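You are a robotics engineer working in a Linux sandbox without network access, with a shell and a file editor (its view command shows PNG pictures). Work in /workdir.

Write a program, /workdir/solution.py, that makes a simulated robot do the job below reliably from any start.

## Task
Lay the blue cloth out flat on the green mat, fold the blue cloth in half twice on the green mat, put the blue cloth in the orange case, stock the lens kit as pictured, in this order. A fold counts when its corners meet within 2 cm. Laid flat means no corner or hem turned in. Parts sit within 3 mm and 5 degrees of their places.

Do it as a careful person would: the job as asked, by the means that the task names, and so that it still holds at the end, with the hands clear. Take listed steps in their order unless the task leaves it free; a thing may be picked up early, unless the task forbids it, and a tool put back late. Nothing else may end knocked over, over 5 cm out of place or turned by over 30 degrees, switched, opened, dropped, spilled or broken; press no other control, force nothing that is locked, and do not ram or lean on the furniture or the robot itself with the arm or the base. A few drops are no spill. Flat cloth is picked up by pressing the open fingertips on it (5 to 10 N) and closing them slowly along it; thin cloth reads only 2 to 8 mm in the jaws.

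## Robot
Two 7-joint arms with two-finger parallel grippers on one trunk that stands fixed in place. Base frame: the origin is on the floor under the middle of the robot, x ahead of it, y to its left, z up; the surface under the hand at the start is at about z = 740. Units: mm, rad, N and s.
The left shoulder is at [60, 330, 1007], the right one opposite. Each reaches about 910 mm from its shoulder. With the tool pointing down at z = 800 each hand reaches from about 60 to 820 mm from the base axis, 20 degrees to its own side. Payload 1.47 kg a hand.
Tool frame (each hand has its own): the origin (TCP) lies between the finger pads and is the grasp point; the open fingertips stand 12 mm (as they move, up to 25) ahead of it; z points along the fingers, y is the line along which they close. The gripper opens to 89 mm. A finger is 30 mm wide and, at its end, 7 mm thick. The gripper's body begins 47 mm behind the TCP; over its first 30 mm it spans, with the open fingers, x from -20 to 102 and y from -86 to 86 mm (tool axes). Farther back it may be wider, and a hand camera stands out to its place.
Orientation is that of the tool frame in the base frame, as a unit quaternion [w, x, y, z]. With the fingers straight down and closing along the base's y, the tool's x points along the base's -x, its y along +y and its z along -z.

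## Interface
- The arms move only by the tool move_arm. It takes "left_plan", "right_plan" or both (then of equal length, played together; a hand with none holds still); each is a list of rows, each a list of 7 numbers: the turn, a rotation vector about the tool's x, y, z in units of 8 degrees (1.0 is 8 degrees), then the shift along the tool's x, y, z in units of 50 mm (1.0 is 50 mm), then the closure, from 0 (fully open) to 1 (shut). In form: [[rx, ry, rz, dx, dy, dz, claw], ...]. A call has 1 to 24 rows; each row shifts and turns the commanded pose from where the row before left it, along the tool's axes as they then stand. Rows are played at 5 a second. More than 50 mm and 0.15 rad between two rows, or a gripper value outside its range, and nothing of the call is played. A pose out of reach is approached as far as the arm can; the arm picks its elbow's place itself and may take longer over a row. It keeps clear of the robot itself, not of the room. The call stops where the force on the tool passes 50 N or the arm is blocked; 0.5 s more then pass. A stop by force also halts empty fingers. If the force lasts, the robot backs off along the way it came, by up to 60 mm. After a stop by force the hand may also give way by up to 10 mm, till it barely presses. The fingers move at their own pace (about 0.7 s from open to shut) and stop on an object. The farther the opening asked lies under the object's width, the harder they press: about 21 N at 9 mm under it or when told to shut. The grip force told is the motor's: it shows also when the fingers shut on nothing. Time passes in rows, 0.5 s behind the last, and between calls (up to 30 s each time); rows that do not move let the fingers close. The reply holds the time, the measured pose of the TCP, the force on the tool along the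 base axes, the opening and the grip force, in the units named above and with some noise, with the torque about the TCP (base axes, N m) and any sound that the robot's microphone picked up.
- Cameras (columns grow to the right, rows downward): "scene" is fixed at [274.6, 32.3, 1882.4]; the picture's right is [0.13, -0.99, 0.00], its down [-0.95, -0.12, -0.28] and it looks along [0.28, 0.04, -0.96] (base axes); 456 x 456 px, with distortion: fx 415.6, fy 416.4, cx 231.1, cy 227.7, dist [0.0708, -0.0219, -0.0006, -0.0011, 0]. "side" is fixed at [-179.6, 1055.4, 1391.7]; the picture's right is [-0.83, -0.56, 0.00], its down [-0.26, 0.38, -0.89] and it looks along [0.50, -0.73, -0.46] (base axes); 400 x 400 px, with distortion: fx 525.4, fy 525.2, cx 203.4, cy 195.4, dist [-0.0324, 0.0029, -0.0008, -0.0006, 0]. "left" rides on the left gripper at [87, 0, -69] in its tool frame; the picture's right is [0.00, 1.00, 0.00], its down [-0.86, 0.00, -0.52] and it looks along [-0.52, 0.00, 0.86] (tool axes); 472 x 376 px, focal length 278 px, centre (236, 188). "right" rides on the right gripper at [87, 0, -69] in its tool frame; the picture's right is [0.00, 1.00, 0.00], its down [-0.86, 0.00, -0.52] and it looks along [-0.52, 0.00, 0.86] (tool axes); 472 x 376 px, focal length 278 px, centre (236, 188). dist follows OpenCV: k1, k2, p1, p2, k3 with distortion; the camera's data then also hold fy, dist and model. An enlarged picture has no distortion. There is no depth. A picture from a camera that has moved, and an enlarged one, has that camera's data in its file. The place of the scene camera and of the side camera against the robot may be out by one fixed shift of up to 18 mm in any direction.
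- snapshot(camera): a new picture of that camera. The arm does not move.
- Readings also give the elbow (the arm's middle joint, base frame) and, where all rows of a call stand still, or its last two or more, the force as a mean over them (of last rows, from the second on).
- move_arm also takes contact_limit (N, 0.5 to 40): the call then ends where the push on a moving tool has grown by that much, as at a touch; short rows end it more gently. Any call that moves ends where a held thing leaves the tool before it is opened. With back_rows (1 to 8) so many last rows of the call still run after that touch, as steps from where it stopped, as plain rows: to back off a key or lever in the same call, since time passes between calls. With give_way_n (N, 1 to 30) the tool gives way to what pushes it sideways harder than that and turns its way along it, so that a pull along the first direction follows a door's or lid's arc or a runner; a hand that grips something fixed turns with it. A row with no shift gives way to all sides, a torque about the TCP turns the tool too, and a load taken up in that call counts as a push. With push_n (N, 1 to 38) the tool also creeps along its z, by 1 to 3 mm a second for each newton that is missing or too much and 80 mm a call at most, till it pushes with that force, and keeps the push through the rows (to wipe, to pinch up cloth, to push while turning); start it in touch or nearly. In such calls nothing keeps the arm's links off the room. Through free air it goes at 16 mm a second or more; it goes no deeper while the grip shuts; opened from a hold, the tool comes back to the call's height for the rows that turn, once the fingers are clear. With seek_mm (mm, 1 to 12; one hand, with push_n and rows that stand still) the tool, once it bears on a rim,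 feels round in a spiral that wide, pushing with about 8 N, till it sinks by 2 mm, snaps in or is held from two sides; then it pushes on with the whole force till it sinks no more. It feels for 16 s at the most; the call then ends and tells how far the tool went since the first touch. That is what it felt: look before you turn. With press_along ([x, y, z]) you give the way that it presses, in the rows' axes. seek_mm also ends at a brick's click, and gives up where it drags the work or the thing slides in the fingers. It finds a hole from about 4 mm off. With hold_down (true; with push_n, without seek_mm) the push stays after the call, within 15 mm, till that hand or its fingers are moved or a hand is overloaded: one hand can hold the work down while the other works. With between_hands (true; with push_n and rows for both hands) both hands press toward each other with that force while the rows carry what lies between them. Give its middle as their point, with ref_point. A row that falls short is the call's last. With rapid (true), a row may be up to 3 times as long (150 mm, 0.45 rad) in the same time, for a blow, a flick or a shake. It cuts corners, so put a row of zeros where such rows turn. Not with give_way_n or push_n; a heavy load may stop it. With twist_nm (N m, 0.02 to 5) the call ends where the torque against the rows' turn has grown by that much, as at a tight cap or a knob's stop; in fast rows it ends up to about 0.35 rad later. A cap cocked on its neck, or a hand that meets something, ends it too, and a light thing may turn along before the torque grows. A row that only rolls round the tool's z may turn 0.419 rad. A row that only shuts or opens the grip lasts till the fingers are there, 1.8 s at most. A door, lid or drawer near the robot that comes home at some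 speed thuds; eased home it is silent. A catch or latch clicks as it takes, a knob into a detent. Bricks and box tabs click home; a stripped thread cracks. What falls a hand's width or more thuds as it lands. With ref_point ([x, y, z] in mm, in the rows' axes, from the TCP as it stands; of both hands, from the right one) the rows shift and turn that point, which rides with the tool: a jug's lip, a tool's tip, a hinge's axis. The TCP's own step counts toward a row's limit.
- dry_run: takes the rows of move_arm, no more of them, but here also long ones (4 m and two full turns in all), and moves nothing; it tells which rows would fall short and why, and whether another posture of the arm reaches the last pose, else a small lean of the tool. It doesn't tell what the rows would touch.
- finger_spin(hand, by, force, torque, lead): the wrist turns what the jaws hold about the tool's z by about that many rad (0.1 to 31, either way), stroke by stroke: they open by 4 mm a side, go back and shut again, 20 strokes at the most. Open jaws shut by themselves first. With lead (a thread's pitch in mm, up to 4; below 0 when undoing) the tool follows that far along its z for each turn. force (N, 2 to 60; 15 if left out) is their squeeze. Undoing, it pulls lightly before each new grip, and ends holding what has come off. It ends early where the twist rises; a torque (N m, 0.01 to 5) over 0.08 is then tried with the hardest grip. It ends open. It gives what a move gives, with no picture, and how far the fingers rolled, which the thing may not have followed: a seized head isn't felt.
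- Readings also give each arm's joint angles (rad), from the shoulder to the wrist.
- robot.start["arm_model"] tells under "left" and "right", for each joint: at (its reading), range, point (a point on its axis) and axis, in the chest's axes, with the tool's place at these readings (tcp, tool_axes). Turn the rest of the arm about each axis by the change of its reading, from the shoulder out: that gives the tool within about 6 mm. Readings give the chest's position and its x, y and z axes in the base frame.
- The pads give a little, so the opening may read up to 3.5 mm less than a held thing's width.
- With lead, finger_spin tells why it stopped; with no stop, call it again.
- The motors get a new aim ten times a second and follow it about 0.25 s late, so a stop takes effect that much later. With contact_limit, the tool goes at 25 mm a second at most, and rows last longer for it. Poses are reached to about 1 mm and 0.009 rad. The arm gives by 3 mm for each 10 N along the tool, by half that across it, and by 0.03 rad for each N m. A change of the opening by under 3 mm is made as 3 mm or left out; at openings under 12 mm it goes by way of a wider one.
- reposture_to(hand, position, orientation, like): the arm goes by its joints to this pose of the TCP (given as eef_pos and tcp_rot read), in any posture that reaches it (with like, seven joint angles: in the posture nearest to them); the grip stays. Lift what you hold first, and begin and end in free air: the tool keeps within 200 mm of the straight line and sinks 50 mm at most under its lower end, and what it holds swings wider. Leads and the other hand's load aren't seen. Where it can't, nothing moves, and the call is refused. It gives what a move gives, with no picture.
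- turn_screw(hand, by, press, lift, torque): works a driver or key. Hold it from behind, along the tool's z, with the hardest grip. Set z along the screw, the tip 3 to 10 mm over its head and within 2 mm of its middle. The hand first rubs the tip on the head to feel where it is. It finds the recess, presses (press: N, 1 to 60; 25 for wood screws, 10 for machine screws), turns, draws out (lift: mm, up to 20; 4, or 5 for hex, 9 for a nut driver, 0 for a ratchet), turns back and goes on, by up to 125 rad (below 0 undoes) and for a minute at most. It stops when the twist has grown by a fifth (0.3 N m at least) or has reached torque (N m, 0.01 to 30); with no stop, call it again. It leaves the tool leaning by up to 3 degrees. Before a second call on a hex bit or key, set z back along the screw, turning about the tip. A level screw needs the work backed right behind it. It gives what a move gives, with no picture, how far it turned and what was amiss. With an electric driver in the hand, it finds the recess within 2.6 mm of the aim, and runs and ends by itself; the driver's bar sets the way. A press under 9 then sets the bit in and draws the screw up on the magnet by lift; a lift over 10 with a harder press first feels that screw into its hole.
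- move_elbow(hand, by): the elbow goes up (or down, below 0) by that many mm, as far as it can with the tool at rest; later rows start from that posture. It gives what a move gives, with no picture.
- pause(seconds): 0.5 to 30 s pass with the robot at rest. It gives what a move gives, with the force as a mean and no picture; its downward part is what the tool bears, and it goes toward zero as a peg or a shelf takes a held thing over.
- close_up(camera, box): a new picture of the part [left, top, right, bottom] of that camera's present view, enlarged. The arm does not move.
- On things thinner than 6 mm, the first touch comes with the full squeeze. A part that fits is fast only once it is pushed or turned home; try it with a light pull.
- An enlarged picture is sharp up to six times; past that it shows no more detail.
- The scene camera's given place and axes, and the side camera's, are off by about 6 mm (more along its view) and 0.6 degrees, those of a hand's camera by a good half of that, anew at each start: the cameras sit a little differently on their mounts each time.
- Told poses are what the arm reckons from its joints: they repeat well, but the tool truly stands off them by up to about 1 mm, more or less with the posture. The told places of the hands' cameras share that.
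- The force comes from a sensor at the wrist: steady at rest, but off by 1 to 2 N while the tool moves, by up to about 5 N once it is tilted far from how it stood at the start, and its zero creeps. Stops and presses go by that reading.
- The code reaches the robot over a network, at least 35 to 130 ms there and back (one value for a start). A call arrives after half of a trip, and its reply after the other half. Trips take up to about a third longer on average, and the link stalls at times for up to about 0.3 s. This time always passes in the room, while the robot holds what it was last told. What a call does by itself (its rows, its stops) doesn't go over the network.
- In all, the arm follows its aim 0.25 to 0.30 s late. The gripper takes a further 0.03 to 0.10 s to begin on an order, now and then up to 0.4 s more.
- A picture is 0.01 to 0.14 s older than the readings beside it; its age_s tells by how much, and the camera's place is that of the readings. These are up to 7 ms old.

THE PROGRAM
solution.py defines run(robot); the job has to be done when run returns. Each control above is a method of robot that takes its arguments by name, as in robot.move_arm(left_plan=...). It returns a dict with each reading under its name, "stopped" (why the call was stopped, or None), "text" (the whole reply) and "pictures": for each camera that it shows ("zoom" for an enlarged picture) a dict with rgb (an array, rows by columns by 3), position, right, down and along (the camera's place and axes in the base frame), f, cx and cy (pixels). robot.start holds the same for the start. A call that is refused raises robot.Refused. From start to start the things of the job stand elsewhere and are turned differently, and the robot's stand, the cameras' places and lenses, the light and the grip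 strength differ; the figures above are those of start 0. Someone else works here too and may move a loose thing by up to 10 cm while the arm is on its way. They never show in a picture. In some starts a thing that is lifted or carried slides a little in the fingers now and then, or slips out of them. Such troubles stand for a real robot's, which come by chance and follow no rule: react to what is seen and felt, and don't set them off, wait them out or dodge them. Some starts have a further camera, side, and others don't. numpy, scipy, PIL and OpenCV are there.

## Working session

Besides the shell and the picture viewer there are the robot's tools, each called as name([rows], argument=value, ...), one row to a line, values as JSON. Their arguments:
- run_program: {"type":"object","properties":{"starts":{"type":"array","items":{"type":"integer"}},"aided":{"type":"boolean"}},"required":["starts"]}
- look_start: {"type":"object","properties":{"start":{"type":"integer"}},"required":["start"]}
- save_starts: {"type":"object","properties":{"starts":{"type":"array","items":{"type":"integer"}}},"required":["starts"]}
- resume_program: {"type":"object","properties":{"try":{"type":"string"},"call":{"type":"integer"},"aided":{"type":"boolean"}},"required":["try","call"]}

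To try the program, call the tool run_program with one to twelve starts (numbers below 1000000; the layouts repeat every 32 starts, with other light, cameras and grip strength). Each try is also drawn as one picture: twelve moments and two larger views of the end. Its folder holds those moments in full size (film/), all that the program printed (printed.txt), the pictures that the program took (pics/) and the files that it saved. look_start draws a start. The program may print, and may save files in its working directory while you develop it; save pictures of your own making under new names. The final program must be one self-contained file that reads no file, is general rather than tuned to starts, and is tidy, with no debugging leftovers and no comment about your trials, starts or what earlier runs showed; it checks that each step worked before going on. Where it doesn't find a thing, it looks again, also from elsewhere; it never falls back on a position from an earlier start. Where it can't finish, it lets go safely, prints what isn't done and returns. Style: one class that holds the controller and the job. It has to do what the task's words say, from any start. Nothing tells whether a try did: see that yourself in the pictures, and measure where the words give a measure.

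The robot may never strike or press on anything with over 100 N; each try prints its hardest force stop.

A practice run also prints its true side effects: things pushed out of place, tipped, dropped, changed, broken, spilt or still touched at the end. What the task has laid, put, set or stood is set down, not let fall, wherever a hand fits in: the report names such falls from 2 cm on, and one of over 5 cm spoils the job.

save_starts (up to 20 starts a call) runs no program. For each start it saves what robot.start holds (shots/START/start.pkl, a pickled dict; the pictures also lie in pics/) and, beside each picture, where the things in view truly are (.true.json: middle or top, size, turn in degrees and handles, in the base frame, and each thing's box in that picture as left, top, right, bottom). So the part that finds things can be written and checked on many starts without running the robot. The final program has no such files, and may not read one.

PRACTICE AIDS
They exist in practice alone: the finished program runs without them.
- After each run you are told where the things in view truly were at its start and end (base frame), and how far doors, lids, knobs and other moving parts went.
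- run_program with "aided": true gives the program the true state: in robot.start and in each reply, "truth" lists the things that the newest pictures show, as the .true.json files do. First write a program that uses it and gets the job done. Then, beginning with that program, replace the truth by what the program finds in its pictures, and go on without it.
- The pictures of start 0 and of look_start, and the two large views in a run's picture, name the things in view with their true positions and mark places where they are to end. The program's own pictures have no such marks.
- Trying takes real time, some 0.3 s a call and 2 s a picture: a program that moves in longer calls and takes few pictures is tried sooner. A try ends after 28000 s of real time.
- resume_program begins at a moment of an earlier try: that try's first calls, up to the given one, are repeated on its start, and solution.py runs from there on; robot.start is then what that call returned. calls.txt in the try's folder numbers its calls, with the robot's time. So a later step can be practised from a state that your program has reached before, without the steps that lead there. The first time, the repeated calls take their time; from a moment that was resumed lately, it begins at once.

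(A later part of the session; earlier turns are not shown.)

View /workdir/view/a.png

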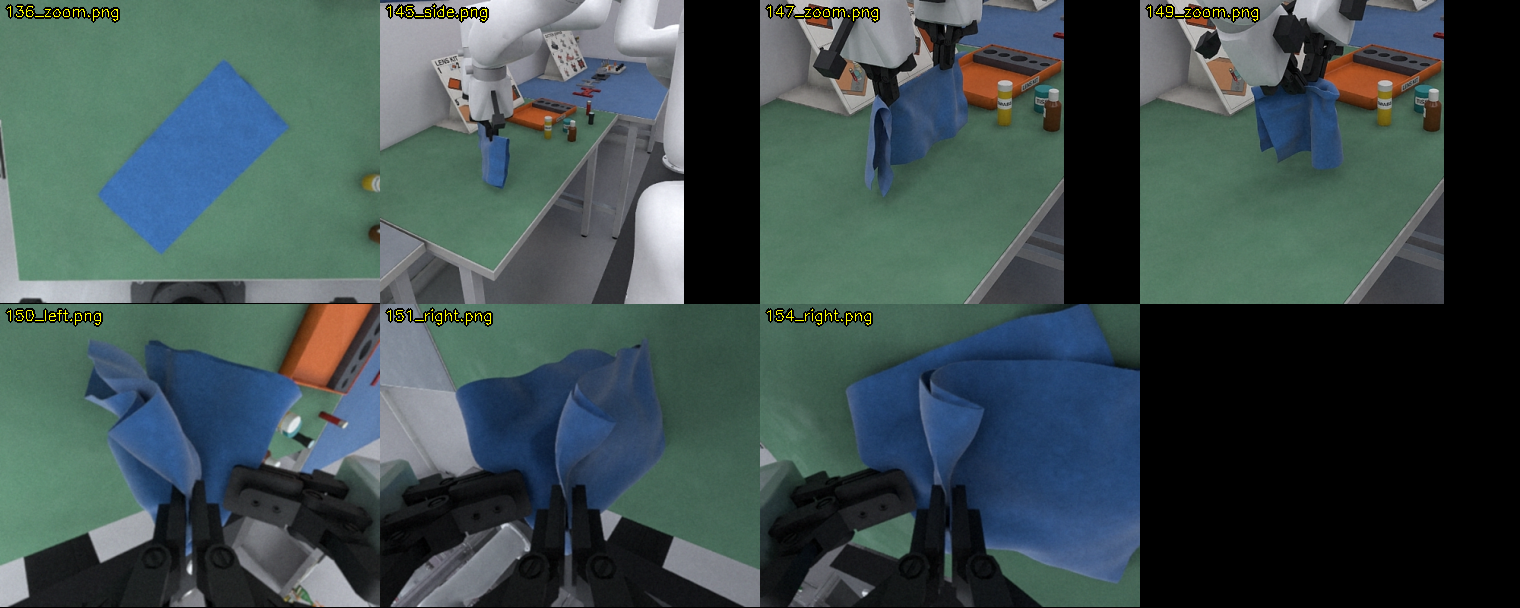

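```bash
cd /workdir; ls; ls src tools; wc -l src/*.py tools/dev.py exp.py; cat src/a_head.py
```

```text
exp.py
pics
runs
shots
solution.py
src
start0
tools
view
src:
a_head.py
b_cloth.py
e_job.py
f_cloth.py

tools:
base.py
dev.py
kin.py
layouts.py
mk.sh
mont.py
pm.sh
show.sh
t_c.py
t_work.py
v.sh
vis.py
  149 src/a_head.py
  139 src/b_cloth.py
  181 src/e_job.py
  311 src/f_cloth.py
   56 tools/dev.py
   44 exp.py
  880 total
"""Lay the cloth flat, fold it twice, put it in the case and stock the lens kit.

Lengths are in mm and angles in degrees, in the robot's base frame. A hand's pose is the array
[x, y, z, yaw, tilt, roll]: yaw is the bearing of the tool's x axis (the camera's side), tilt leans
the fingers toward that side, and roll leans them to the left of it.
"""
from dataclasses import dataclass

import cv2
import numpy as np
from scipy.ndimage import gaussian_filter1d
from scipy.optimize import least_squares
from scipy.spatial.transform import Rotation

HANDS = ("left", "right")
SHOULDER = {"left": np.array([60.0, 330.0, 1007.0]), "right": np.array([60.0, -330.0, 1007.0])}
CAMERA_IN_TOOL = np.array([87.0, 0.0, -69.0])
FULL_OPENING = 89.0
TABLE = 740.0
CLOTH_SIDE = 300.0
NEAR, FAR = -1, 1


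class Trouble(Exception):
    """A step did not work out."""


# ---------------------------------------------------------------------------------- geometry

def unit(v):
    return np.asarray(v, float) / np.linalg.norm(v)


def heading(angle):
    return np.array([np.cos(np.radians(angle)), np.sin(np.radians(angle))])


def bearing(v):
    return float(np.degrees(np.arctan2(v[1], v[0])))


def nearest(angle, target, period=360.0):
    """The angle that is equivalent to `angle` and nearest to `target`."""
    return target + (angle - target + period / 2) % period - period / 2


def perp(v):
    return np.array([-v[1], v[0]])


def dist(a, b):
    return float(np.linalg.norm(np.asarray(a)[:2] - np.asarray(b)[:2]))


def azimuth(hand, point):
    return bearing(np.asarray(point)[:2] - SHOULDER[hand][:2])


def tool_axes(yaw, tilt, roll=0.0):
    return Rotation.from_euler("ZXY", [yaw, roll, -tilt], degrees=True).as_matrix() * [1, -1, -1]


def tip_in_tool(tilt):
    """Where the shut fingertips pinch: a leaning finger stands on its heel."""
    return np.array([-12.0 * np.clip(tilt / 8.0, -1, 1), 0.0, 25.0])


def tip_pose(point, height, yaw, tilt=0.0, roll=0.0):
    """The pose that puts the shut fingertips `height` above a point of the table."""
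    tip = np.array([point[0], point[1], TABLE + height])
    return np.array([*(tip - tool_axes(yaw, tilt, roll) @ tip_in_tool(tilt)), yaw, tilt, roll])


def lifted(pose, height):
    return pose + [0, 0, height, 0, 0, 0]


def tip_of(pose):
    return pose[:3] + tool_axes(*pose[3:]) @ tip_in_tool(pose[4])


def camera_pose(point, height, yaw, tilt):
    """The pose that puts the hand's camera `height` above a point of the table."""
    eye = np.array([point[0], point[1], TABLE + height])
    return np.array([*(eye - tool_axes(yaw, tilt) @ CAMERA_IN_TOOL), yaw, tilt, 0.0])


def reach_margin(hand, pose):
    """How much farther the arm could stretch at this pose."""
    z = tool_axes(*pose[3:])[:, 2]
    flange = pose[:3] - 247.0 * z - SHOULDER[hand]
    along = flange @ z
    return 649.0 - np.hypot(np.linalg.norm(flange - along * z) - 76.0, along)


# ---------------------------------------------------------------------------------- pictures

class View:
    """A picture with its camera."""

    def __init__(self, picture):
        self.rgb = picture["rgb"]
        self.eye = np.array(picture["position"], float)
        axes = np.column_stack([picture["right"], picture["down"], picture["along"]])
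        self.axes = Rotation.from_matrix(axes).as_matrix()
        self.focal = np.array([picture["f"], picture.get("fy", picture["f"])], float)
        self.centre = np.array([picture["cx"], picture["cy"]], float) - 0.5
        self.lens = np.array(picture.get("dist", np.zeros(5)), float)

    def project(self, points):
        local = (np.asarray(points, float) - self.eye) @ self.axes
        flat = local[..., :2] / np.maximum(local[..., 2:], 1.0)
        if self.lens.any():
            k1, k2, p1, p2, k3 = self.lens
            x, y = flat[..., 0], flat[..., 1]
            r2 = np.minimum(x * x + y * y, 1.5)
            radial = 1 + r2 * (k1 + r2 * (k2 + r2 * k3))
            flat = np.stack([x * radial + 2 * p1 * x * y + p2 * (r2 + 2 * x * x),
                             y * radial + 2 * p2 * x * y + p1 * (r2 + 2 * y * y)], -1)
        return flat * self.focal + self.centre

    def plan(self, middle, half, z=TABLE + 1, step=1.0):
        """The picture redrawn as a map of the level z."""
        origin = np.round(np.asarray(middle)[:2] - half)
        xs, ys = (o + np.arange(0, 2 * h, step) for o, h in zip(origin, np.broadcast_to(half, 2)))
        x, y = np.meshgrid(xs, ys)
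        pixels = self.project(np.stack([x, y, np.full_like(x, z)], -1)).astype(np.float32)
        rgb = cv2.remap(self.rgb, pixels[..., 0], pixels[..., 1], cv2.INTER_LINEAR)
        seen = ((pixels >= 1) & (pixels <= np.array(self.rgb.shape[1::-1]) - 2)).all(-1)
        return Plan(rgb, seen, origin, step)


@dataclass
class Plan:
    """A map of a level: columns run along x and rows along y."""
    rgb: np.ndarray
    seen: np.ndarray
    origin: np.ndarray
    step: float

    def world(self, pixels):
        return self.origin + self.step * np.asarray(pixels, float)

    def pixels(self, points):
        return (np.asarray(points, float)[..., :2] - self.origin) / self.step

    def sample(self, layer, points):
        at = np.round(self.pixels(points)).astype(int)
        return layer[np.clip(at[..., 1], 0, layer.shape[0] - 1), np.clip(at[..., 0], 0, layer.shape[1] - 1)]
```

```bash
cd /workdir; cat src/b_cloth.py; cat src/e_job.py
```

```text
# ---------------------------------------------------------------------------------- the cloth

@dataclass
class Corner:
    """A sharp turn of the cloth's outline, with the two straight runs that leave it."""
    point: np.ndarray
    edges: np.ndarray
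    lengths: np.ndarray
    angle: float
    blunt: float
    clean: float

    @property
    def inward(self):
        return unit(self.edges.sum(0))

    @property
    def doubt(self):
        """Near zero for a true corner that lies flat and free."""
        return (max(abs(self.angle - 92) - 4, 0) / 12 + max(self.blunt - 2.5, 0) / 2
                + max(55 - self.lengths.min(), 0) / 25 + max(65 - self.clean, 0) / 25)


class Cloth:
    """The blue cloth as it shows on a map of the table."""

    def __init__(self, plan):
        self.plan = plan
        r, g, b = np.moveaxis(cv2.GaussianBlur(plan.rgb.astype(np.float32), (0, 0), 0.8 / plan.step) + 2, -1, 0)
        blueness = (b - g) / (b + g)
        blue = (blueness > 0.07) & ((b - r) / (b + r) > 0.15) & plan.seen
        count, labels, stats, _ = cv2.connectedComponentsWithStats(blue.astype(np.uint8))
        if count < 2 or stats[1:, 4].max() * plan.step ** 2 < 1500:
            raise Trouble("the cloth is not in view")
        body = (labels == 1 + np.argmax(stats[1:, 4])).astype(np.uint8)
        contour = max(cv2.findContours(body, cv2.RETR_EXTERNAL, cv2.CHAIN_APPROX_NONE)[0], key=len)
        self.mask = cv2.drawContours(np.zeros_like(body), [contour], -1, 1, -1)
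        self.area = float(self.mask.sum()) * plan.step ** 2
        self.centre = plan.world(np.argwhere(self.mask).mean(0)[::-1])
        self.cut_off = bool((cv2.dilate(self.mask, np.ones((5, 5), np.uint8), borderValue=0).astype(bool)
                             & ~np.pad(plan.seen[1:-1, 1:-1], 1)).any())
        self.outline = self._resample(plan.world(contour[:, 0]))
        self.creases = self._creases(np.log(b), np.log(r))
        self.corners = sorted(self._corners(), key=lambda corner: corner.doubt)

    @staticmethod
    def _resample(points):
        """The outline anticlockwise, one point to the millimetre."""
        points = gaussian_filter1d(points, 1.0, axis=0, mode="wrap")
        if cv2.contourArea(points.astype(np.float32), True) < 0:
            points = points[::-1]
        closed = np.vstack([points, points[:1]])
        run = np.r_[0, np.cumsum(np.linalg.norm(np.diff(closed, axis=0), axis=1))]
        return np.column_stack([np.interp(np.arange(run[-1]), run, closed[:, i]) for i in (0, 1)])

    def _creases(self, *channels):
        """Where shading or a hem shows that the cloth is not one smooth layer."""
        step = self.plan.step
        inner = (cv2.distanceTransform(self.mask, cv2.DIST_L2, 3) * step > 3.5).astype(np.float32)

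        def blur(layer, sigma):
            weight = cv2.GaussianBlur(inner, (0, 0), sigma / step)
            return cv2.GaussianBlur(layer * inner, (0, 0), sigma / step) / np.maximum(weight, 1e-3)

        blue, red = channels
        shade = np.abs(blur(blue, 1.8) - blur(blue, 9.0)) / 0.055
        sheen = np.abs(blur(red - blue, 1.8) - blur(red - blue, 9.0)) / 0.09
        return (np.maximum(shade, sheen) > 1) & (inner > 0)

    def _straight_run(self, index, way):
        """The line along which the outline leaves a point, and how far it keeps to it."""
        points = self.outline[(index + way * np.arange(330)) % len(self.outline)]
        length = 22
        while True:
            part = points[4:length]
            middle = part.mean(0)
            along = np.linalg.svd(part - middle, full_matrices=False)[2][0]
            along *= np.sign(along @ (part[-1] - part[0]))
            ahead = points[length:length + 6]
            if len(ahead) < 6 or np.abs((ahead - middle) @ perp(along)).max() > 2.0 + length / 100:
                return middle, along, length
            length += 4

    def _corners(self):
        line, span = self.outline, 12
        back, ahead = np.roll(line, span, 0) - line, np.roll(line, -span, 0) - line
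        turn = np.degrees(np.arctan2(ahead[:, 0] * back[:, 1] - ahead[:, 1] * back[:, 0], (back * ahead).sum(1))) % 360
        sharpest = np.min([np.roll(turn, k) for k in range(-span, span + 1)], 0)
        creases = self.plan.world(np.argwhere(self.creases)[:, ::-1])
        for index in np.flatnonzero((turn == sharpest) & (turn < 135)):
            (p, a, length_a), (q, b, length_b) = self._straight_run(index, 1), self._straight_run(index, -1)
            angle = np.degrees(np.arccos(np.clip(a @ b, -1, 1)))
            if not 30 < angle < 150:
                continue
            point = p + a * np.linalg.solve(np.column_stack([a, -b]), q - p)[0]
            gaps = np.sort(np.linalg.norm(creases - point, axis=1))
            enough = int(25 / self.plan.step ** 2)
            clean = gaps[enough] if len(gaps) > enough else CLOTH_SIDE
            blunt = np.linalg.norm(line - point, axis=1).min()
            if blunt > 8:
                point = line[index]
            yield Corner(point, np.array([a, b]), np.array([length_a, length_b], float), angle, blunt, clean)

    def along_outline(self, point, length=0):
        """The outline's point at that distance round from `point`, and the inward normal there."""
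        line = self.outline
        index = np.argmin(np.linalg.norm(line - point, axis=1)) + int(length)
        return line[index % len(line)], perp(unit(line[(index + 12) % len(line)] - line[(index - 12) % len(line)]))

    def hem_length(self, point, way):
        """How far the outline runs on from a point without a marked bend."""
        index = np.argmin(np.linalg.norm(self.outline - point, axis=1))
        points = self.outline[(index + way * np.arange(330)) % len(self.outline)]
        for length in range(40, 310, 5):
            chord = unit(points[length] - points[5])
            if (np.abs((points[5:length] - points[5]) @ perp(chord)).max() > 10
                    or unit(points[length + 12] - points[length - 4]) @ chord < 0.88):
                break
        return length

    def creased(self, point, radius):
        """The share of the cloth round a point that is creased."""
        near = cv2.circle(np.zeros_like(self.mask), self.plan.pixels(point).astype(int).tolist(), int(radius / self.plan.step), 1, -1)
        return (self.creases & (near > 0)).sum() / max((self.mask & near).sum(), 1)

    def box(self):
        """The corners, anticlockwise, of the smallest rectangle round the cloth."""
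        corners = cv2.boxPoints(cv2.minAreaRect(self.outline.astype(np.float32))).astype(float)
        return corners if cv2.contourArea(corners.astype(np.float32), True) > 0 else corners[::-1]

    def is_flat(self):
        """Whether the cloth fills its whole square, out to the corners."""
        box = self.box()
        sides = np.linalg.norm(box - np.roll(box, 1, 0), axis=1)
        rim = np.concatenate([np.linspace(a, b, 30) for a, b in zip(box, np.roll(box, 1, 0))])
        gaps = np.linalg.norm(rim[:, None] - self.outline[None, ::2], axis=2).min(1)
        return not self.cut_off and sides.min() > CLOTH_SIDE - 10 and gaps.max() < 13


# ---------------------------------------------------------------------------------- the job

@dataclass
class Frame:
    """A place on the table with a direction."""
    centre: np.ndarray
    angle: float

    @property
    def ahead(self):
        return heading(self.angle)

    @property
    def left(self):
        return heading(self.angle + 90)

    def at(self, ahead, left):
        return self.centre + ahead * self.ahead + left * self.left

    def local(self, points):
        return (np.asarray(points, float)[..., :2] - self.centre) @ np.column_stack([self.ahead, self.left])

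    def corners(self, ahead, left):
        return np.array([self.at(i * ahead, j * left) for i, j in ((-1, -1), (1, -1), (1, 1), (-1, 1))])


class Job:
    """Controls the two arms and does the job with them."""

    PARKED = {"left": np.array([400.0, 480.0, 1060.0, 20.0, 0.0, 0.0]), "right": np.array([380.0, -330.0, 1060.0, 20.0, 0.0, 0.0])}
    EASY_POSTURE = [0.0, -0.3, 0.0, 2.0, 0.0, 1.4, 0.0]
    PINCH_SPAN = 50.0
    HEM = 9.0

    def __init__(self, robot):
        self.robot = robot
        self.state = robot.start
        self.opening = {hand: FULL_OPENING for hand in HANDS}
        self.mat = self.case = self.leaflet = self.work = None
        self.parts = {}
        self.free_side = NEAR
        self.chance = np.random.default_rng(0)

    # ------------------------------------------------------------------------------ moving

    def act(self, control, **arguments):
        reply = getattr(self.robot, control)(**arguments)
        if "left_eef_pos" in reply:
            self.state = reply
        return reply

    def axes(self, hand):
        return Rotation.from_quat(np.roll(self.state[hand + "_tcp_rot"], -1)).as_matrix()

    def pose(self, hand):
        position = self.state[hand + "_eef_pos"]
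        yaw, roll, pitch = Rotation.from_matrix(self.axes(hand) * [1, -1, -1]).as_euler("ZXY", degrees=True)
        return np.array([*position, nearest(yaw, azimuth(hand, position)), -pitch, roll])

    def width(self, hand):
        return self.state[hand + "_width"]

    def row(self, hand, turn=(0, 0, 0), shift=(0, 0, 0)):
        closure = np.clip(1 - self.opening[hand] / FULL_OPENING, 0, 1)
        return [*map(float, np.divide(turn, np.radians(8))), *map(float, np.divide(shift, 50)), float(closure)]

    def play(self, rows, **options):
        """Play the hands' rows together; tell why they were stopped, if they were."""
        for first in range(0, len(next(iter(rows.values()))), 24):
            plans = {hand + "_plan": rows[hand][first:first + 24] for hand in rows}
            stopped = self.act("move_arm", **plans, **options)["stopped"]
            if stopped:
                return stopped
        return None

    def travel(self, ways, step, **options):
        """Take the hands along straight lines through their lists of poses."""
        here = {hand: self.pose(hand) for hand in ways}
        last = {hand: (here[hand][:3], self.axes(hand)) for hand in ways}
        rows = {hand: [] for hand in ways}
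        for goals in zip(*ways.values()):
            legs = {hand: goal - here[hand] for hand, goal in zip(ways, goals)}
            count = int(max(max(np.linalg.norm(leg[:3]) / step, np.linalg.norm(leg[3:]) / 7.5) for leg in legs.values())) + 1
            for hand, leg in legs.items():
                for pose in here[hand] + np.outer(np.arange(1, count + 1) / count, leg):
                    (position, axes), new_axes = last[hand], tool_axes(*pose[3:])
                    turn = Rotation.from_matrix(axes.T @ new_axes).as_rotvec()
                    rows[hand].append(self.row(hand, turn, axes.T @ (pose[:3] - position)))
                    last[hand] = pose[:3], new_axes
                here[hand] = here[hand] + leg
        return self.play(rows, **options)

    def move(self, step=45.0, within=15.0, **ways):
        """Move through free air, and make sure that the hands arrive."""
        ways = {hand: np.atleast_2d(way) for hand, way in ways.items()}
        stopped = self.travel(ways, step)
        if stopped:
            raise Trouble(stopped)
        for hand, way in ways.items():
            if np.linalg.norm(self.pose(hand)[:3] - way[-1, :3]) > within:
                raise Trouble(f"the {hand} hand did not get to {way[-1, :3].round()}")

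    def feel(self, hand, pose, force, step=10.0):
        """Move toward a pose until something pushes back; tell whether something did."""
        return self.travel({hand: [pose]}, step, contact_limit=force) is not None

    def raised(self, hand, height):
        """The hand's pose with its fingertips at least that high above the table."""
        return self.above(hand, self.pose(hand), height)

    @staticmethod
    def above(hand, pose, height):
        """A pose raised to at least that height, and leant outward if the reach asks for it."""
        pose = lifted(pose, max(TABLE + height - tip_of(pose)[2], 0))
        tip, outward = tip_of(pose), heading(azimuth(hand, pose) - pose[3])
        for _ in range(12):
            if reach_margin(hand, pose) > 6:
                break
            pose = tip_pose(tip, tip[2] - TABLE, pose[3], *(pose[4:] + 2 * outward))
        return pose

    def way_to(self, hand, pose, height=130.0):
        """Up, across and down to a pose."""
        return [self.raised(hand, height), self.above(hand, pose, height), pose]

    def set_jaws(self, **openings):
        self.opening.update(openings)
        self.play({hand: [self.row(hand)] for hand in openings})

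    def park(self, *hands):
        for hand in hands:
            try:
                self.move(**{hand: self.way_to(hand, self.PARKED[hand])})
            except Trouble:
                self.take_easy_posture(hand)

    def take_easy_posture(self, hand):
        """Park an arm in a posture that leaves every joint room to move."""
        pose = self.PARKED[hand]
        orientation = np.roll(Rotation.from_matrix(tool_axes(*pose[3:])).as_quat(), 1)
        self.act("reposture_to", hand=hand, position=pose[:3].tolist(), orientation=orientation.tolist(),
                 like=self.EASY_POSTURE)

    @staticmethod
    def lean_for(hand, yaw, *points, height=0.0):
        """The least tilt with which the hand reaches all these points, and the reach left over."""
        margins = {tilt: min(reach_margin(hand, tip_pose(point, height, yaw, tilt)) for point in points)
                   for tilt in (0, 10, 15, 20, 25, 30, 35, 40, -10, -15, -20)}
        tilt = next((tilt for tilt in margins if margins[tilt] >= 25), max(margins, key=margins.get))
        return tilt, margins[tilt]

    def reaching(self, hand, point, height, yaw):
        """The pose for the fingertips above a point, leaning as much as the reach asks for."""
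        return tip_pose(point, height, yaw, self.lean_for(hand, yaw, point, height=height)[0])

    # ------------------------------------------------------------------------------ looking

    def picture(self, hand, box=None):
        if box is None:
            return View(self.act("snapshot", camera=hand)["pictures"][hand])
        return View(self.act("close_up", camera=hand, box=[int(v) for v in box])["pictures"]["zoom"])

    def look_down(self, hand, point, height, yaw):
        """A picture of the table round a point, from above it or from as near as the arm gets."""
        self.opening[hand] = FULL_OPENING
        back = unit(SHOULDER[hand][:2] - point)
        for retreat in range(0, 400, 20):
            pose = camera_pose(point + retreat * back, height, yaw, 19 + np.degrees(np.arctan2(retreat, height)))
            if reach_margin(hand, pose) > 25:
                break
        self.move(**{hand: self.way_to(hand, pose)})
        return self.picture(hand, [84, 0, 388, 242])

    def look_from(self, hand, eye, height, point):
        """A picture of a point of the table, with the hand's camera that high above `eye`."""
        self.opening[hand] = FULL_OPENING
        tilt = 22 + np.degrees(np.arctan2(dist(eye, point), height))
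        self.move(**{hand: self.way_to(hand, camera_pose(eye, height, bearing(point - eye), tilt))})
        return self.picture(hand)
```

```bash
cd /workdir; cat src/f_cloth.py
```

```text
    # ------------------------------------------------------------------------------ holding cloth

    def look_at_cloth(self, point=None):
        """The whole cloth, as the left hand's camera sees it from above."""
        point = self.work.centre if point is None else point
        for _ in range(3):
            cloth = Cloth(self.look_down("left", point, 580, self.work.angle).plan(point, 330))
            if not cloth.cut_off:
                break
            point = cloth.box().mean(0)
        return cloth

    def holds_cloth(self, hand):
        return 0.7 < self.width(hand) < 30 and self.opening[hand] == 0

    def check_hold(self, *hands):
        for hand in hands:
            if not self.holds_cloth(hand):
                raise Trouble(f"the {hand} hand does not hold the cloth")

    def touch_down(self, clear, poses):
        """Bring the fingertips down at these poses till they touch, from that height on gently."""
        self.move(**{hand: self.way_to(hand, lifted(pose, clear)) for hand, pose in poses.items()})
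        for hand, pose in poses.items():
            if not self.feel(hand, lifted(pose, -14), 2.5):
                raise Trouble("the fingers did not meet the table")

    def pinch(self, span=PINCH_SPAN, clear=20.0, **poses):
        """Press the open fingertips on the cloth at these poses and gather it between them."""
        self.opening.update({hand: span for hand in poses})
        self.touch_down(clear, poses)
        rows = {hand: [] for hand in poses}
        for opening in [span, *np.linspace(span, 0, 10), 0]:
            for hand in poses:
                self.opening[hand] = opening
                rows[hand].append(self.row(hand))
        self.play(rows, push_n=7)
        for _ in range(2):
            if max(map(self.width, poses)) > 14:
                self.play({hand: [self.row(hand)] * 3 for hand in poses}, push_n=7)
        self.move(step=15, **{hand: self.raised(hand, 25) for hand in poses})
        self.check_hold(*poses)

    def edge_pose(self, hand, point, along, inward):
        """The pose for a pinch that makes a tuck along the hem, just beyond a point of it."""
        point = point + 18 * along + (self.HEM + self.PINCH_SPAN / 2) * inward
        yaw = nearest(bearing(along), self.work.angle + 90, 180)
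        tilt, margin = self.lean_for(hand, yaw, point)
        if margin < 8:
            raise Trouble(f"the hem is out of the {hand} hand's reach")
        return tip_pose(point, 0, yaw, tilt)

    def carry(self, frame, sides, stations, step):
        """Take the hands abreast through stations (ahead, height, roll) of a place."""
        yaw, ways = frame.angle + 90, {}
        for hand, side in sides.items():
            tilt = self.pose(hand)[4]
            while tilt < 40 and min(reach_margin(hand, tip_pose(frame.at(ahead, side), height, yaw, tilt, roll))
                                    for ahead, height, roll in stations) < 20:
                tilt += 2
            ways[hand] = [tip_pose(frame.at(ahead, side), height, yaw, tilt, roll) for ahead, height, roll in stations]
        self.move(step=step, **ways)
        self.check_hold(*sides)

    def hang(self, span, right, stations):
        """Lift the cloth by both hands and draw it taut between them; tell where they then are."""
        self.carry(self.work, {"right": right, "left": right + span - 30}, stations, 30)
        pose = self.pose("left")
        pose[:2] += (30 + max(CLOTH_SIDE - span, 35)) * self.work.left
        self.feel("left", pose, 2.5)
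        self.check_hold(*HANDS)
        return {"right": right, "left": self.work.local(tip_of(self.pose("left")))[1] - 5}

    def lay_away(self, span, right=-132.0):
        """Hang the cloth and lay it down away from the robot, so that its free edge lies near."""
        sides = self.hang(span, right, [(-90, 300, 0), (-245, 300, 0)])
        self.carry(self.work, sides, [(-245, 280, 0), (-100, 210, 0), (125, 10, 0)], 25)
        self.put_cloth_down()
        self.free_side = NEAR

    def lay_toward(self, span):
        """Hang the cloth and lay it down toward the robot, so that its free edge lies far."""
        sides = self.hang(span, -132.0, [(-40, 280, -15), (130, 280, -35)])
        self.carry(self.work, sides, [(130, 255, -35), (40, 215, -35), (-110, 70, -20), (-165, 35, 0)], 20)
        self.opening.update({hand: FULL_OPENING for hand in HANDS})
        self.move(step=10, **{hand: self.pose(hand) - [*(30 * self.work.ahead), 0, 0, 0, 0] for hand in HANDS})
        self.put_cloth_down()
        self.free_side = FAR

    def drag(self, cloth, side, length):
        """Slide the spread cloth by the fingertips at two corners; this pulls out ridges behind them."""
        work, yaw = self.work, self.work.angle + 90
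        local = work.local(cloth.outline)
        poses, shifts = {}, {}
        for hand, left in (("right", -1), ("left", 1)):
            corner = cloth.outline[np.argmax(local @ [side, left])]
            point = corner - 27 * (side * work.ahead + left * work.left)
            shifts[hand] = side * length * work.ahead + 3 * left * work.left
            poses[hand] = tip_pose(point, 0, yaw, self.lean_for(hand, yaw, point, point + shifts[hand])[0])
            self.opening[hand] = 0
        self.touch_down(20, poses)
        steps = int(length / 9) + 1
        self.play({hand: [self.row(hand)] * 2 + [self.row(hand, shift=self.axes(hand).T @ [*shifts[hand] / steps, 0])] * steps
                   for hand in HANDS}, push_n=3)
        self.move(**{hand: self.raised(hand, 130) for hand in HANDS})
        self.park("right")

    def let_go(self, *hands):
        """Open the fingers just above the table and lift them off the cloth."""
        self.set_jaws(**{hand: self.PINCH_SPAN + 15 for hand in hands})
        self.move(**{hand: self.raised(hand, 130) for hand in hands})

    # ------------------------------------------------------------------------------ laying flat

    def draw_out(self, cloth):
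        """Hang the cloth from the left hand by a corner, and lay it out in a line, lowest corner first."""
        work = self.work
        grips = [(corner.doubt, corner.point + 30 * corner.inward, corner.inward) for corner in cloth.corners]
        grips += [(20, point + 30 * inward, inward) for point, inward in map(cloth.along_outline, cloth.outline[::90])]
        choices = []
        for doubt, point, inward in grips:
            yaw = nearest(bearing(inward) + 90, azimuth("left", point), 180)
            tilt, margin = self.lean_for("left", yaw, point)
            if margin > 10:
                choices.append((doubt + self.chance.uniform(0, 0.5), tip_pose(point, 0, yaw, tilt)))
        if not choices:
            raise Trouble("the cloth is out of reach")
        self.pinch(clear=60, left=min(choices, key=lambda choice: choice[0])[1])
        end = min(225, self.mat[:, 1].max() - 55 - work.centre[1])
        stations = [(end - 265, 300), (end - 395, 430), (end - 375, 375), (end - 245, 300), (end, 30)]
        way = [self.reaching("left", work.at(-20, side), height, work.angle) for side, height in stations]
        self.move(step=35, left=[self.raised("left", 110), *way[:2]])
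        self.check_hold("left")
        self.move(step=25, left=way[2:])
        self.check_hold("left")

    def take_side_edge(self):
        """Pinch the drawn-out cloth with the right hand half-way along an edge of its trailing corner.

        Stretched between that point and the opposite corner, the cloth lets two neighbouring
        corners hang free. Returns the distance between the hands, or None if no edge lies free.
        """
        work, held = self.work, tip_of(self.pose("left"))[:2]
        cloth = Cloth(self.look_from("right", work.at(-60, -150), 330, work.at(-20, -50)).plan(work.at(-20, -20), 250))
        tips = [corner for corner in cloth.corners if dist(corner.point, held) > 270 and corner.doubt < 5]
        if tips:
            tip = max(tips, key=lambda corner: dist(corner.point, held) - 15 * corner.doubt)
            across, spots = perp(unit(held - tip.point)), []
            for way in (1, -1):
                run = cloth.hem_length(tip.point, way)
                point, inward = cloth.along_outline(tip.point, way * np.clip(run - 15, 100, 150))
                point = point + 26 * inward
                spots.append((min(run, 170) + abs((point - tip.point) @ across) - 400 * cloth.creased(point, 35), point))
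            point = max(spots, key=lambda spot: spot[0])[1]
        else:
            point, inward = cloth.along_outline(max(cloth.outline, key=lambda point: dist(point, held)))
            point = point + 28 * inward
        if dist(point, held) < 170 or unit(held - point) @ work.left < 0.7:
            return None
        yaw = nearest(bearing(held - point), work.angle + 90)
        self.pinch(clear=40, right=tip_pose(point, 0, yaw, max(self.lean_for("right", yaw, point)[0], 15)))
        return dist(point, held)

    def free_hem(self, cloth):
        """The poses for both hands on the best free stretch of hem, and whether it is a whole edge."""
        good = [corner for corner in cloth.corners if corner.doubt < 3.2]
        side, options = self.free_side, []
        for corner in good:
            for way, along, inward in ((1, *corner.edges), (-1, *corner.edges[::-1])):
                first, run = (corner.point, along, inward), cloth.hem_length(corner.point, way)
                if run > 190 and corner.doubt < 2.4:
                    point, normal = cloth.along_outline(corner.point, way * min(run - 5, 270))
                    options.append((2 * corner.doubt + 4 + (300 - run) / 40, False, way, first, (point, way * perp(normal), normal)))
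                for other in good:
                    back, across = other.edges[::-way]
                    span = dist(corner.point, other.point)
                    if 190 < span < CLOTH_SIDE + 15:
                        facing = min(along @ (other.point - corner.point), back @ (corner.point - other.point)) / span
                        whole = run > 270 and span > 275 and max(corner.doubt, other.doubt) < 2.4
                        if facing > 0.75:
                            options.append((corner.doubt + other.doubt + 8 * (1 - facing), whole, way, first, (other.point, back, across)))
        for _, whole, way, *ends in sorted(options, key=lambda option: option[0]):
            right, left = ends[::way * side]
            if unit(left[0] - right[0]) @ self.work.left < 0.45:
                continue
            try:
                poses = {"right": self.edge_pose("right", *right), "left": self.edge_pose("left", *left)}
            except Trouble:
                continue
            if dist(right[0], left[0]) < 250 and poses["right"][4] < 20:
                poses["right"] = tip_pose(tip_of(poses["right"]), 0, poses["right"][3], 20)
            return poses, whole
        return None, False

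    def open_cloth(self, cloth):
        """One go at opening the cloth further."""
        poses, whole = self.free_hem(cloth)
        if not poses:
            self.draw_out(cloth)
            span = self.take_side_edge()
            if span:
                self.lay_away(span, right=-90)
            return
        self.pinch(**poses)
        span = dist(*map(tip_of, poses.values()))
        if whole and self.free_side == NEAR:
            self.lay_toward(span)
        else:
            self.lay_away(span)
        if whole:
            cloth = self.look_at_cloth()
            if cloth.area > 0.75 * CLOTH_SIDE ** 2:
                edge = np.max(self.work.local(cloth.outline)[:, 0] * self.free_side)
                self.drag(cloth, self.free_side, np.clip(CLOTH_SIDE / 2 - edge, 65, 120))

    def lay_flat(self, cloth):
        for _ in range(12):
            try:
                self.open_cloth(cloth)
            except Trouble as trouble:
                print("Laying the cloth flat:", trouble)
            self.put_cloth_down()
            cloth = self.look_at_cloth()
            if cloth.is_flat():
                return cloth
        raise Trouble("the cloth does not lie flat")

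    def put_cloth_down(self):
        """Lay whatever the hands hold of the cloth on the mat, let go, and clear the view."""
        work = self.work
        holding = [hand for hand in HANDS if self.holds_cloth(hand)]
        empty = [hand for hand in HANDS if hand not in holding]
        if holding:
            if max(tip_of(self.pose(hand))[2] for hand in holding) > TABLE + 45:
                self.park(*empty)
                side = {"right": -90, "left": 90}
                stations = [(-130, 400 if len(holding) == 1 else 300), (-110, 280), (70, 20)]
                self.move(step=30, **{hand: [self.reaching(hand, work.at(ahead, side[hand]), height, work.angle + 90)
                                             for ahead, height in stations] for hand in holding})
            self.let_go(*holding)
        self.opening.update({hand: FULL_OPENING for hand in HANDS})
        if dist(self.pose("right"), self.PARKED["right"]) > 20:
            self.move(**{hand: self.raised(hand, 130) for hand in HANDS})
            self.park("right")

    # ------------------------------------------------------------------------------ folding

    def fold_across(self, cloth):
        """Lift the flat cloth by its middle line and lay the two halves down together."""
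        work = self.work
        corners = cloth.outline[np.argmax(work.local(cloth.outline) @ [[-1, 1, 1, -1], [-1, -1, 1, 1]], 0)]
        right, left = corners[:2].mean(0), corners[2:].mean(0)
        along = unit(left - right)
        yaw = nearest(bearing(along), work.angle + 90)
        poses = {"right": self.reaching("right", right + 22 * along, 0, yaw), "left": self.reaching("left", left - 22 * along, 0, yaw)}
        self.pinch(**poses)
        span = dist(*map(tip_of, poses.values()))
        sides = {"right": -span / 2, "left": span / 2}
        ahead = work.local((right + left) / 2)[0]
        self.carry(self.work, sides, [(ahead, 150, 0), (80, 150, -20)], 20)
        self.carry(self.work, sides, [(80, 130, -25), (30, 105, -30), (-60, 18, -35)], 15)
        self.slip_off(*HANDS)

    def slip_off(self, *hands):
        """Open the leaning fingers a little and draw them off the fold that they hold."""
        self.set_jaws(**{hand: 24 for hand in hands})
        self.move(step=15, **{hand: self.pose(hand) - [*(45 * self.axes(hand)[:, 2]), 0, 0, 0] for hand in hands})
        self.put_cloth_down()

    def fold_again(self, cloth):
        """Lift the once folded cloth by its middle and lay the two halves down together."""
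        box = cloth.box()
        middle, along = box.mean(0), unit(max(box[1] - box[0], box[2] - box[1], key=np.linalg.norm))
        yaw = nearest(bearing(along) + 90, self.work.angle, 180)
        frame = Frame(middle, yaw)
        tilt = self.lean_for("right", yaw, middle)[0]
        self.pinch(right=tip_pose(middle, 0, yaw, tilt))
        stations = [(0, 150, 0), (40, 150, 20), (40, 130, 25), (-10, 105, 30), (-100, 20, 35)]
        self.move(step=15, right=[tip_pose(frame.at(0, side), height, yaw, tilt, roll) for side, height, roll in stations])
        self.check_hold("right")
        self.slip_off("right")

    # ------------------------------------------------------------------------------ the work place

    def choose_work_place(self):
        """Where on the mat the flat cloth is to lie: clear of the case, and in reach of both hands."""
        def clearance(frame, outline):
            square = frame.corners(150, 150).astype(np.float32)
            edge = np.concatenate([np.linspace(a, b, 12) for a, b in zip(outline, np.roll(outline, 1, 0))])
            return min(-cv2.pointPolygonTest(square, tuple(map(float, point)), True) for point in edge)

        best = None
        for angle in range(-40, 1, 5):
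            half = 150 * (abs(np.cos(np.radians(angle))) + abs(np.sin(np.radians(angle))))
            for x in self.mat[:, 0].min() + half + np.array([25, 50, 75]):
                for y in np.arange(self.mat[:, 1].max() - half - 40, -50, -15):
                    frame = Frame(np.array([x, y]), angle)
                    room = min(clearance(frame, self.case.corners(140, 100)) - 45, clearance(frame, self.leaflet) - 70)
                    if room < 0:
                        break
                    reach = min(self.lean_for("right", angle + 90, frame.at(135, -132), frame.at(-120, -132))[1],
                                self.lean_for("left", angle + 90, frame.at(135, 132))[1])
                    lean = self.lean_for("right", angle + 90, frame.at(135, -132))[0]
                    score = (min(reach, 25) - 0.1 * lean - 0.15 * abs(angle) + 0.05 * min(room, 60) + 0.05 * (x - half)
                             - 0.05 * abs(y - 160) - 0.15 * max(y + 290 - self.mat[:, 1].max(), 0))
                    if best is None or score > best[0]:
                        best = score, frame
        if best is None:
            raise Trouble("there is no room for the cloth on the mat")
        return best[1]
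```

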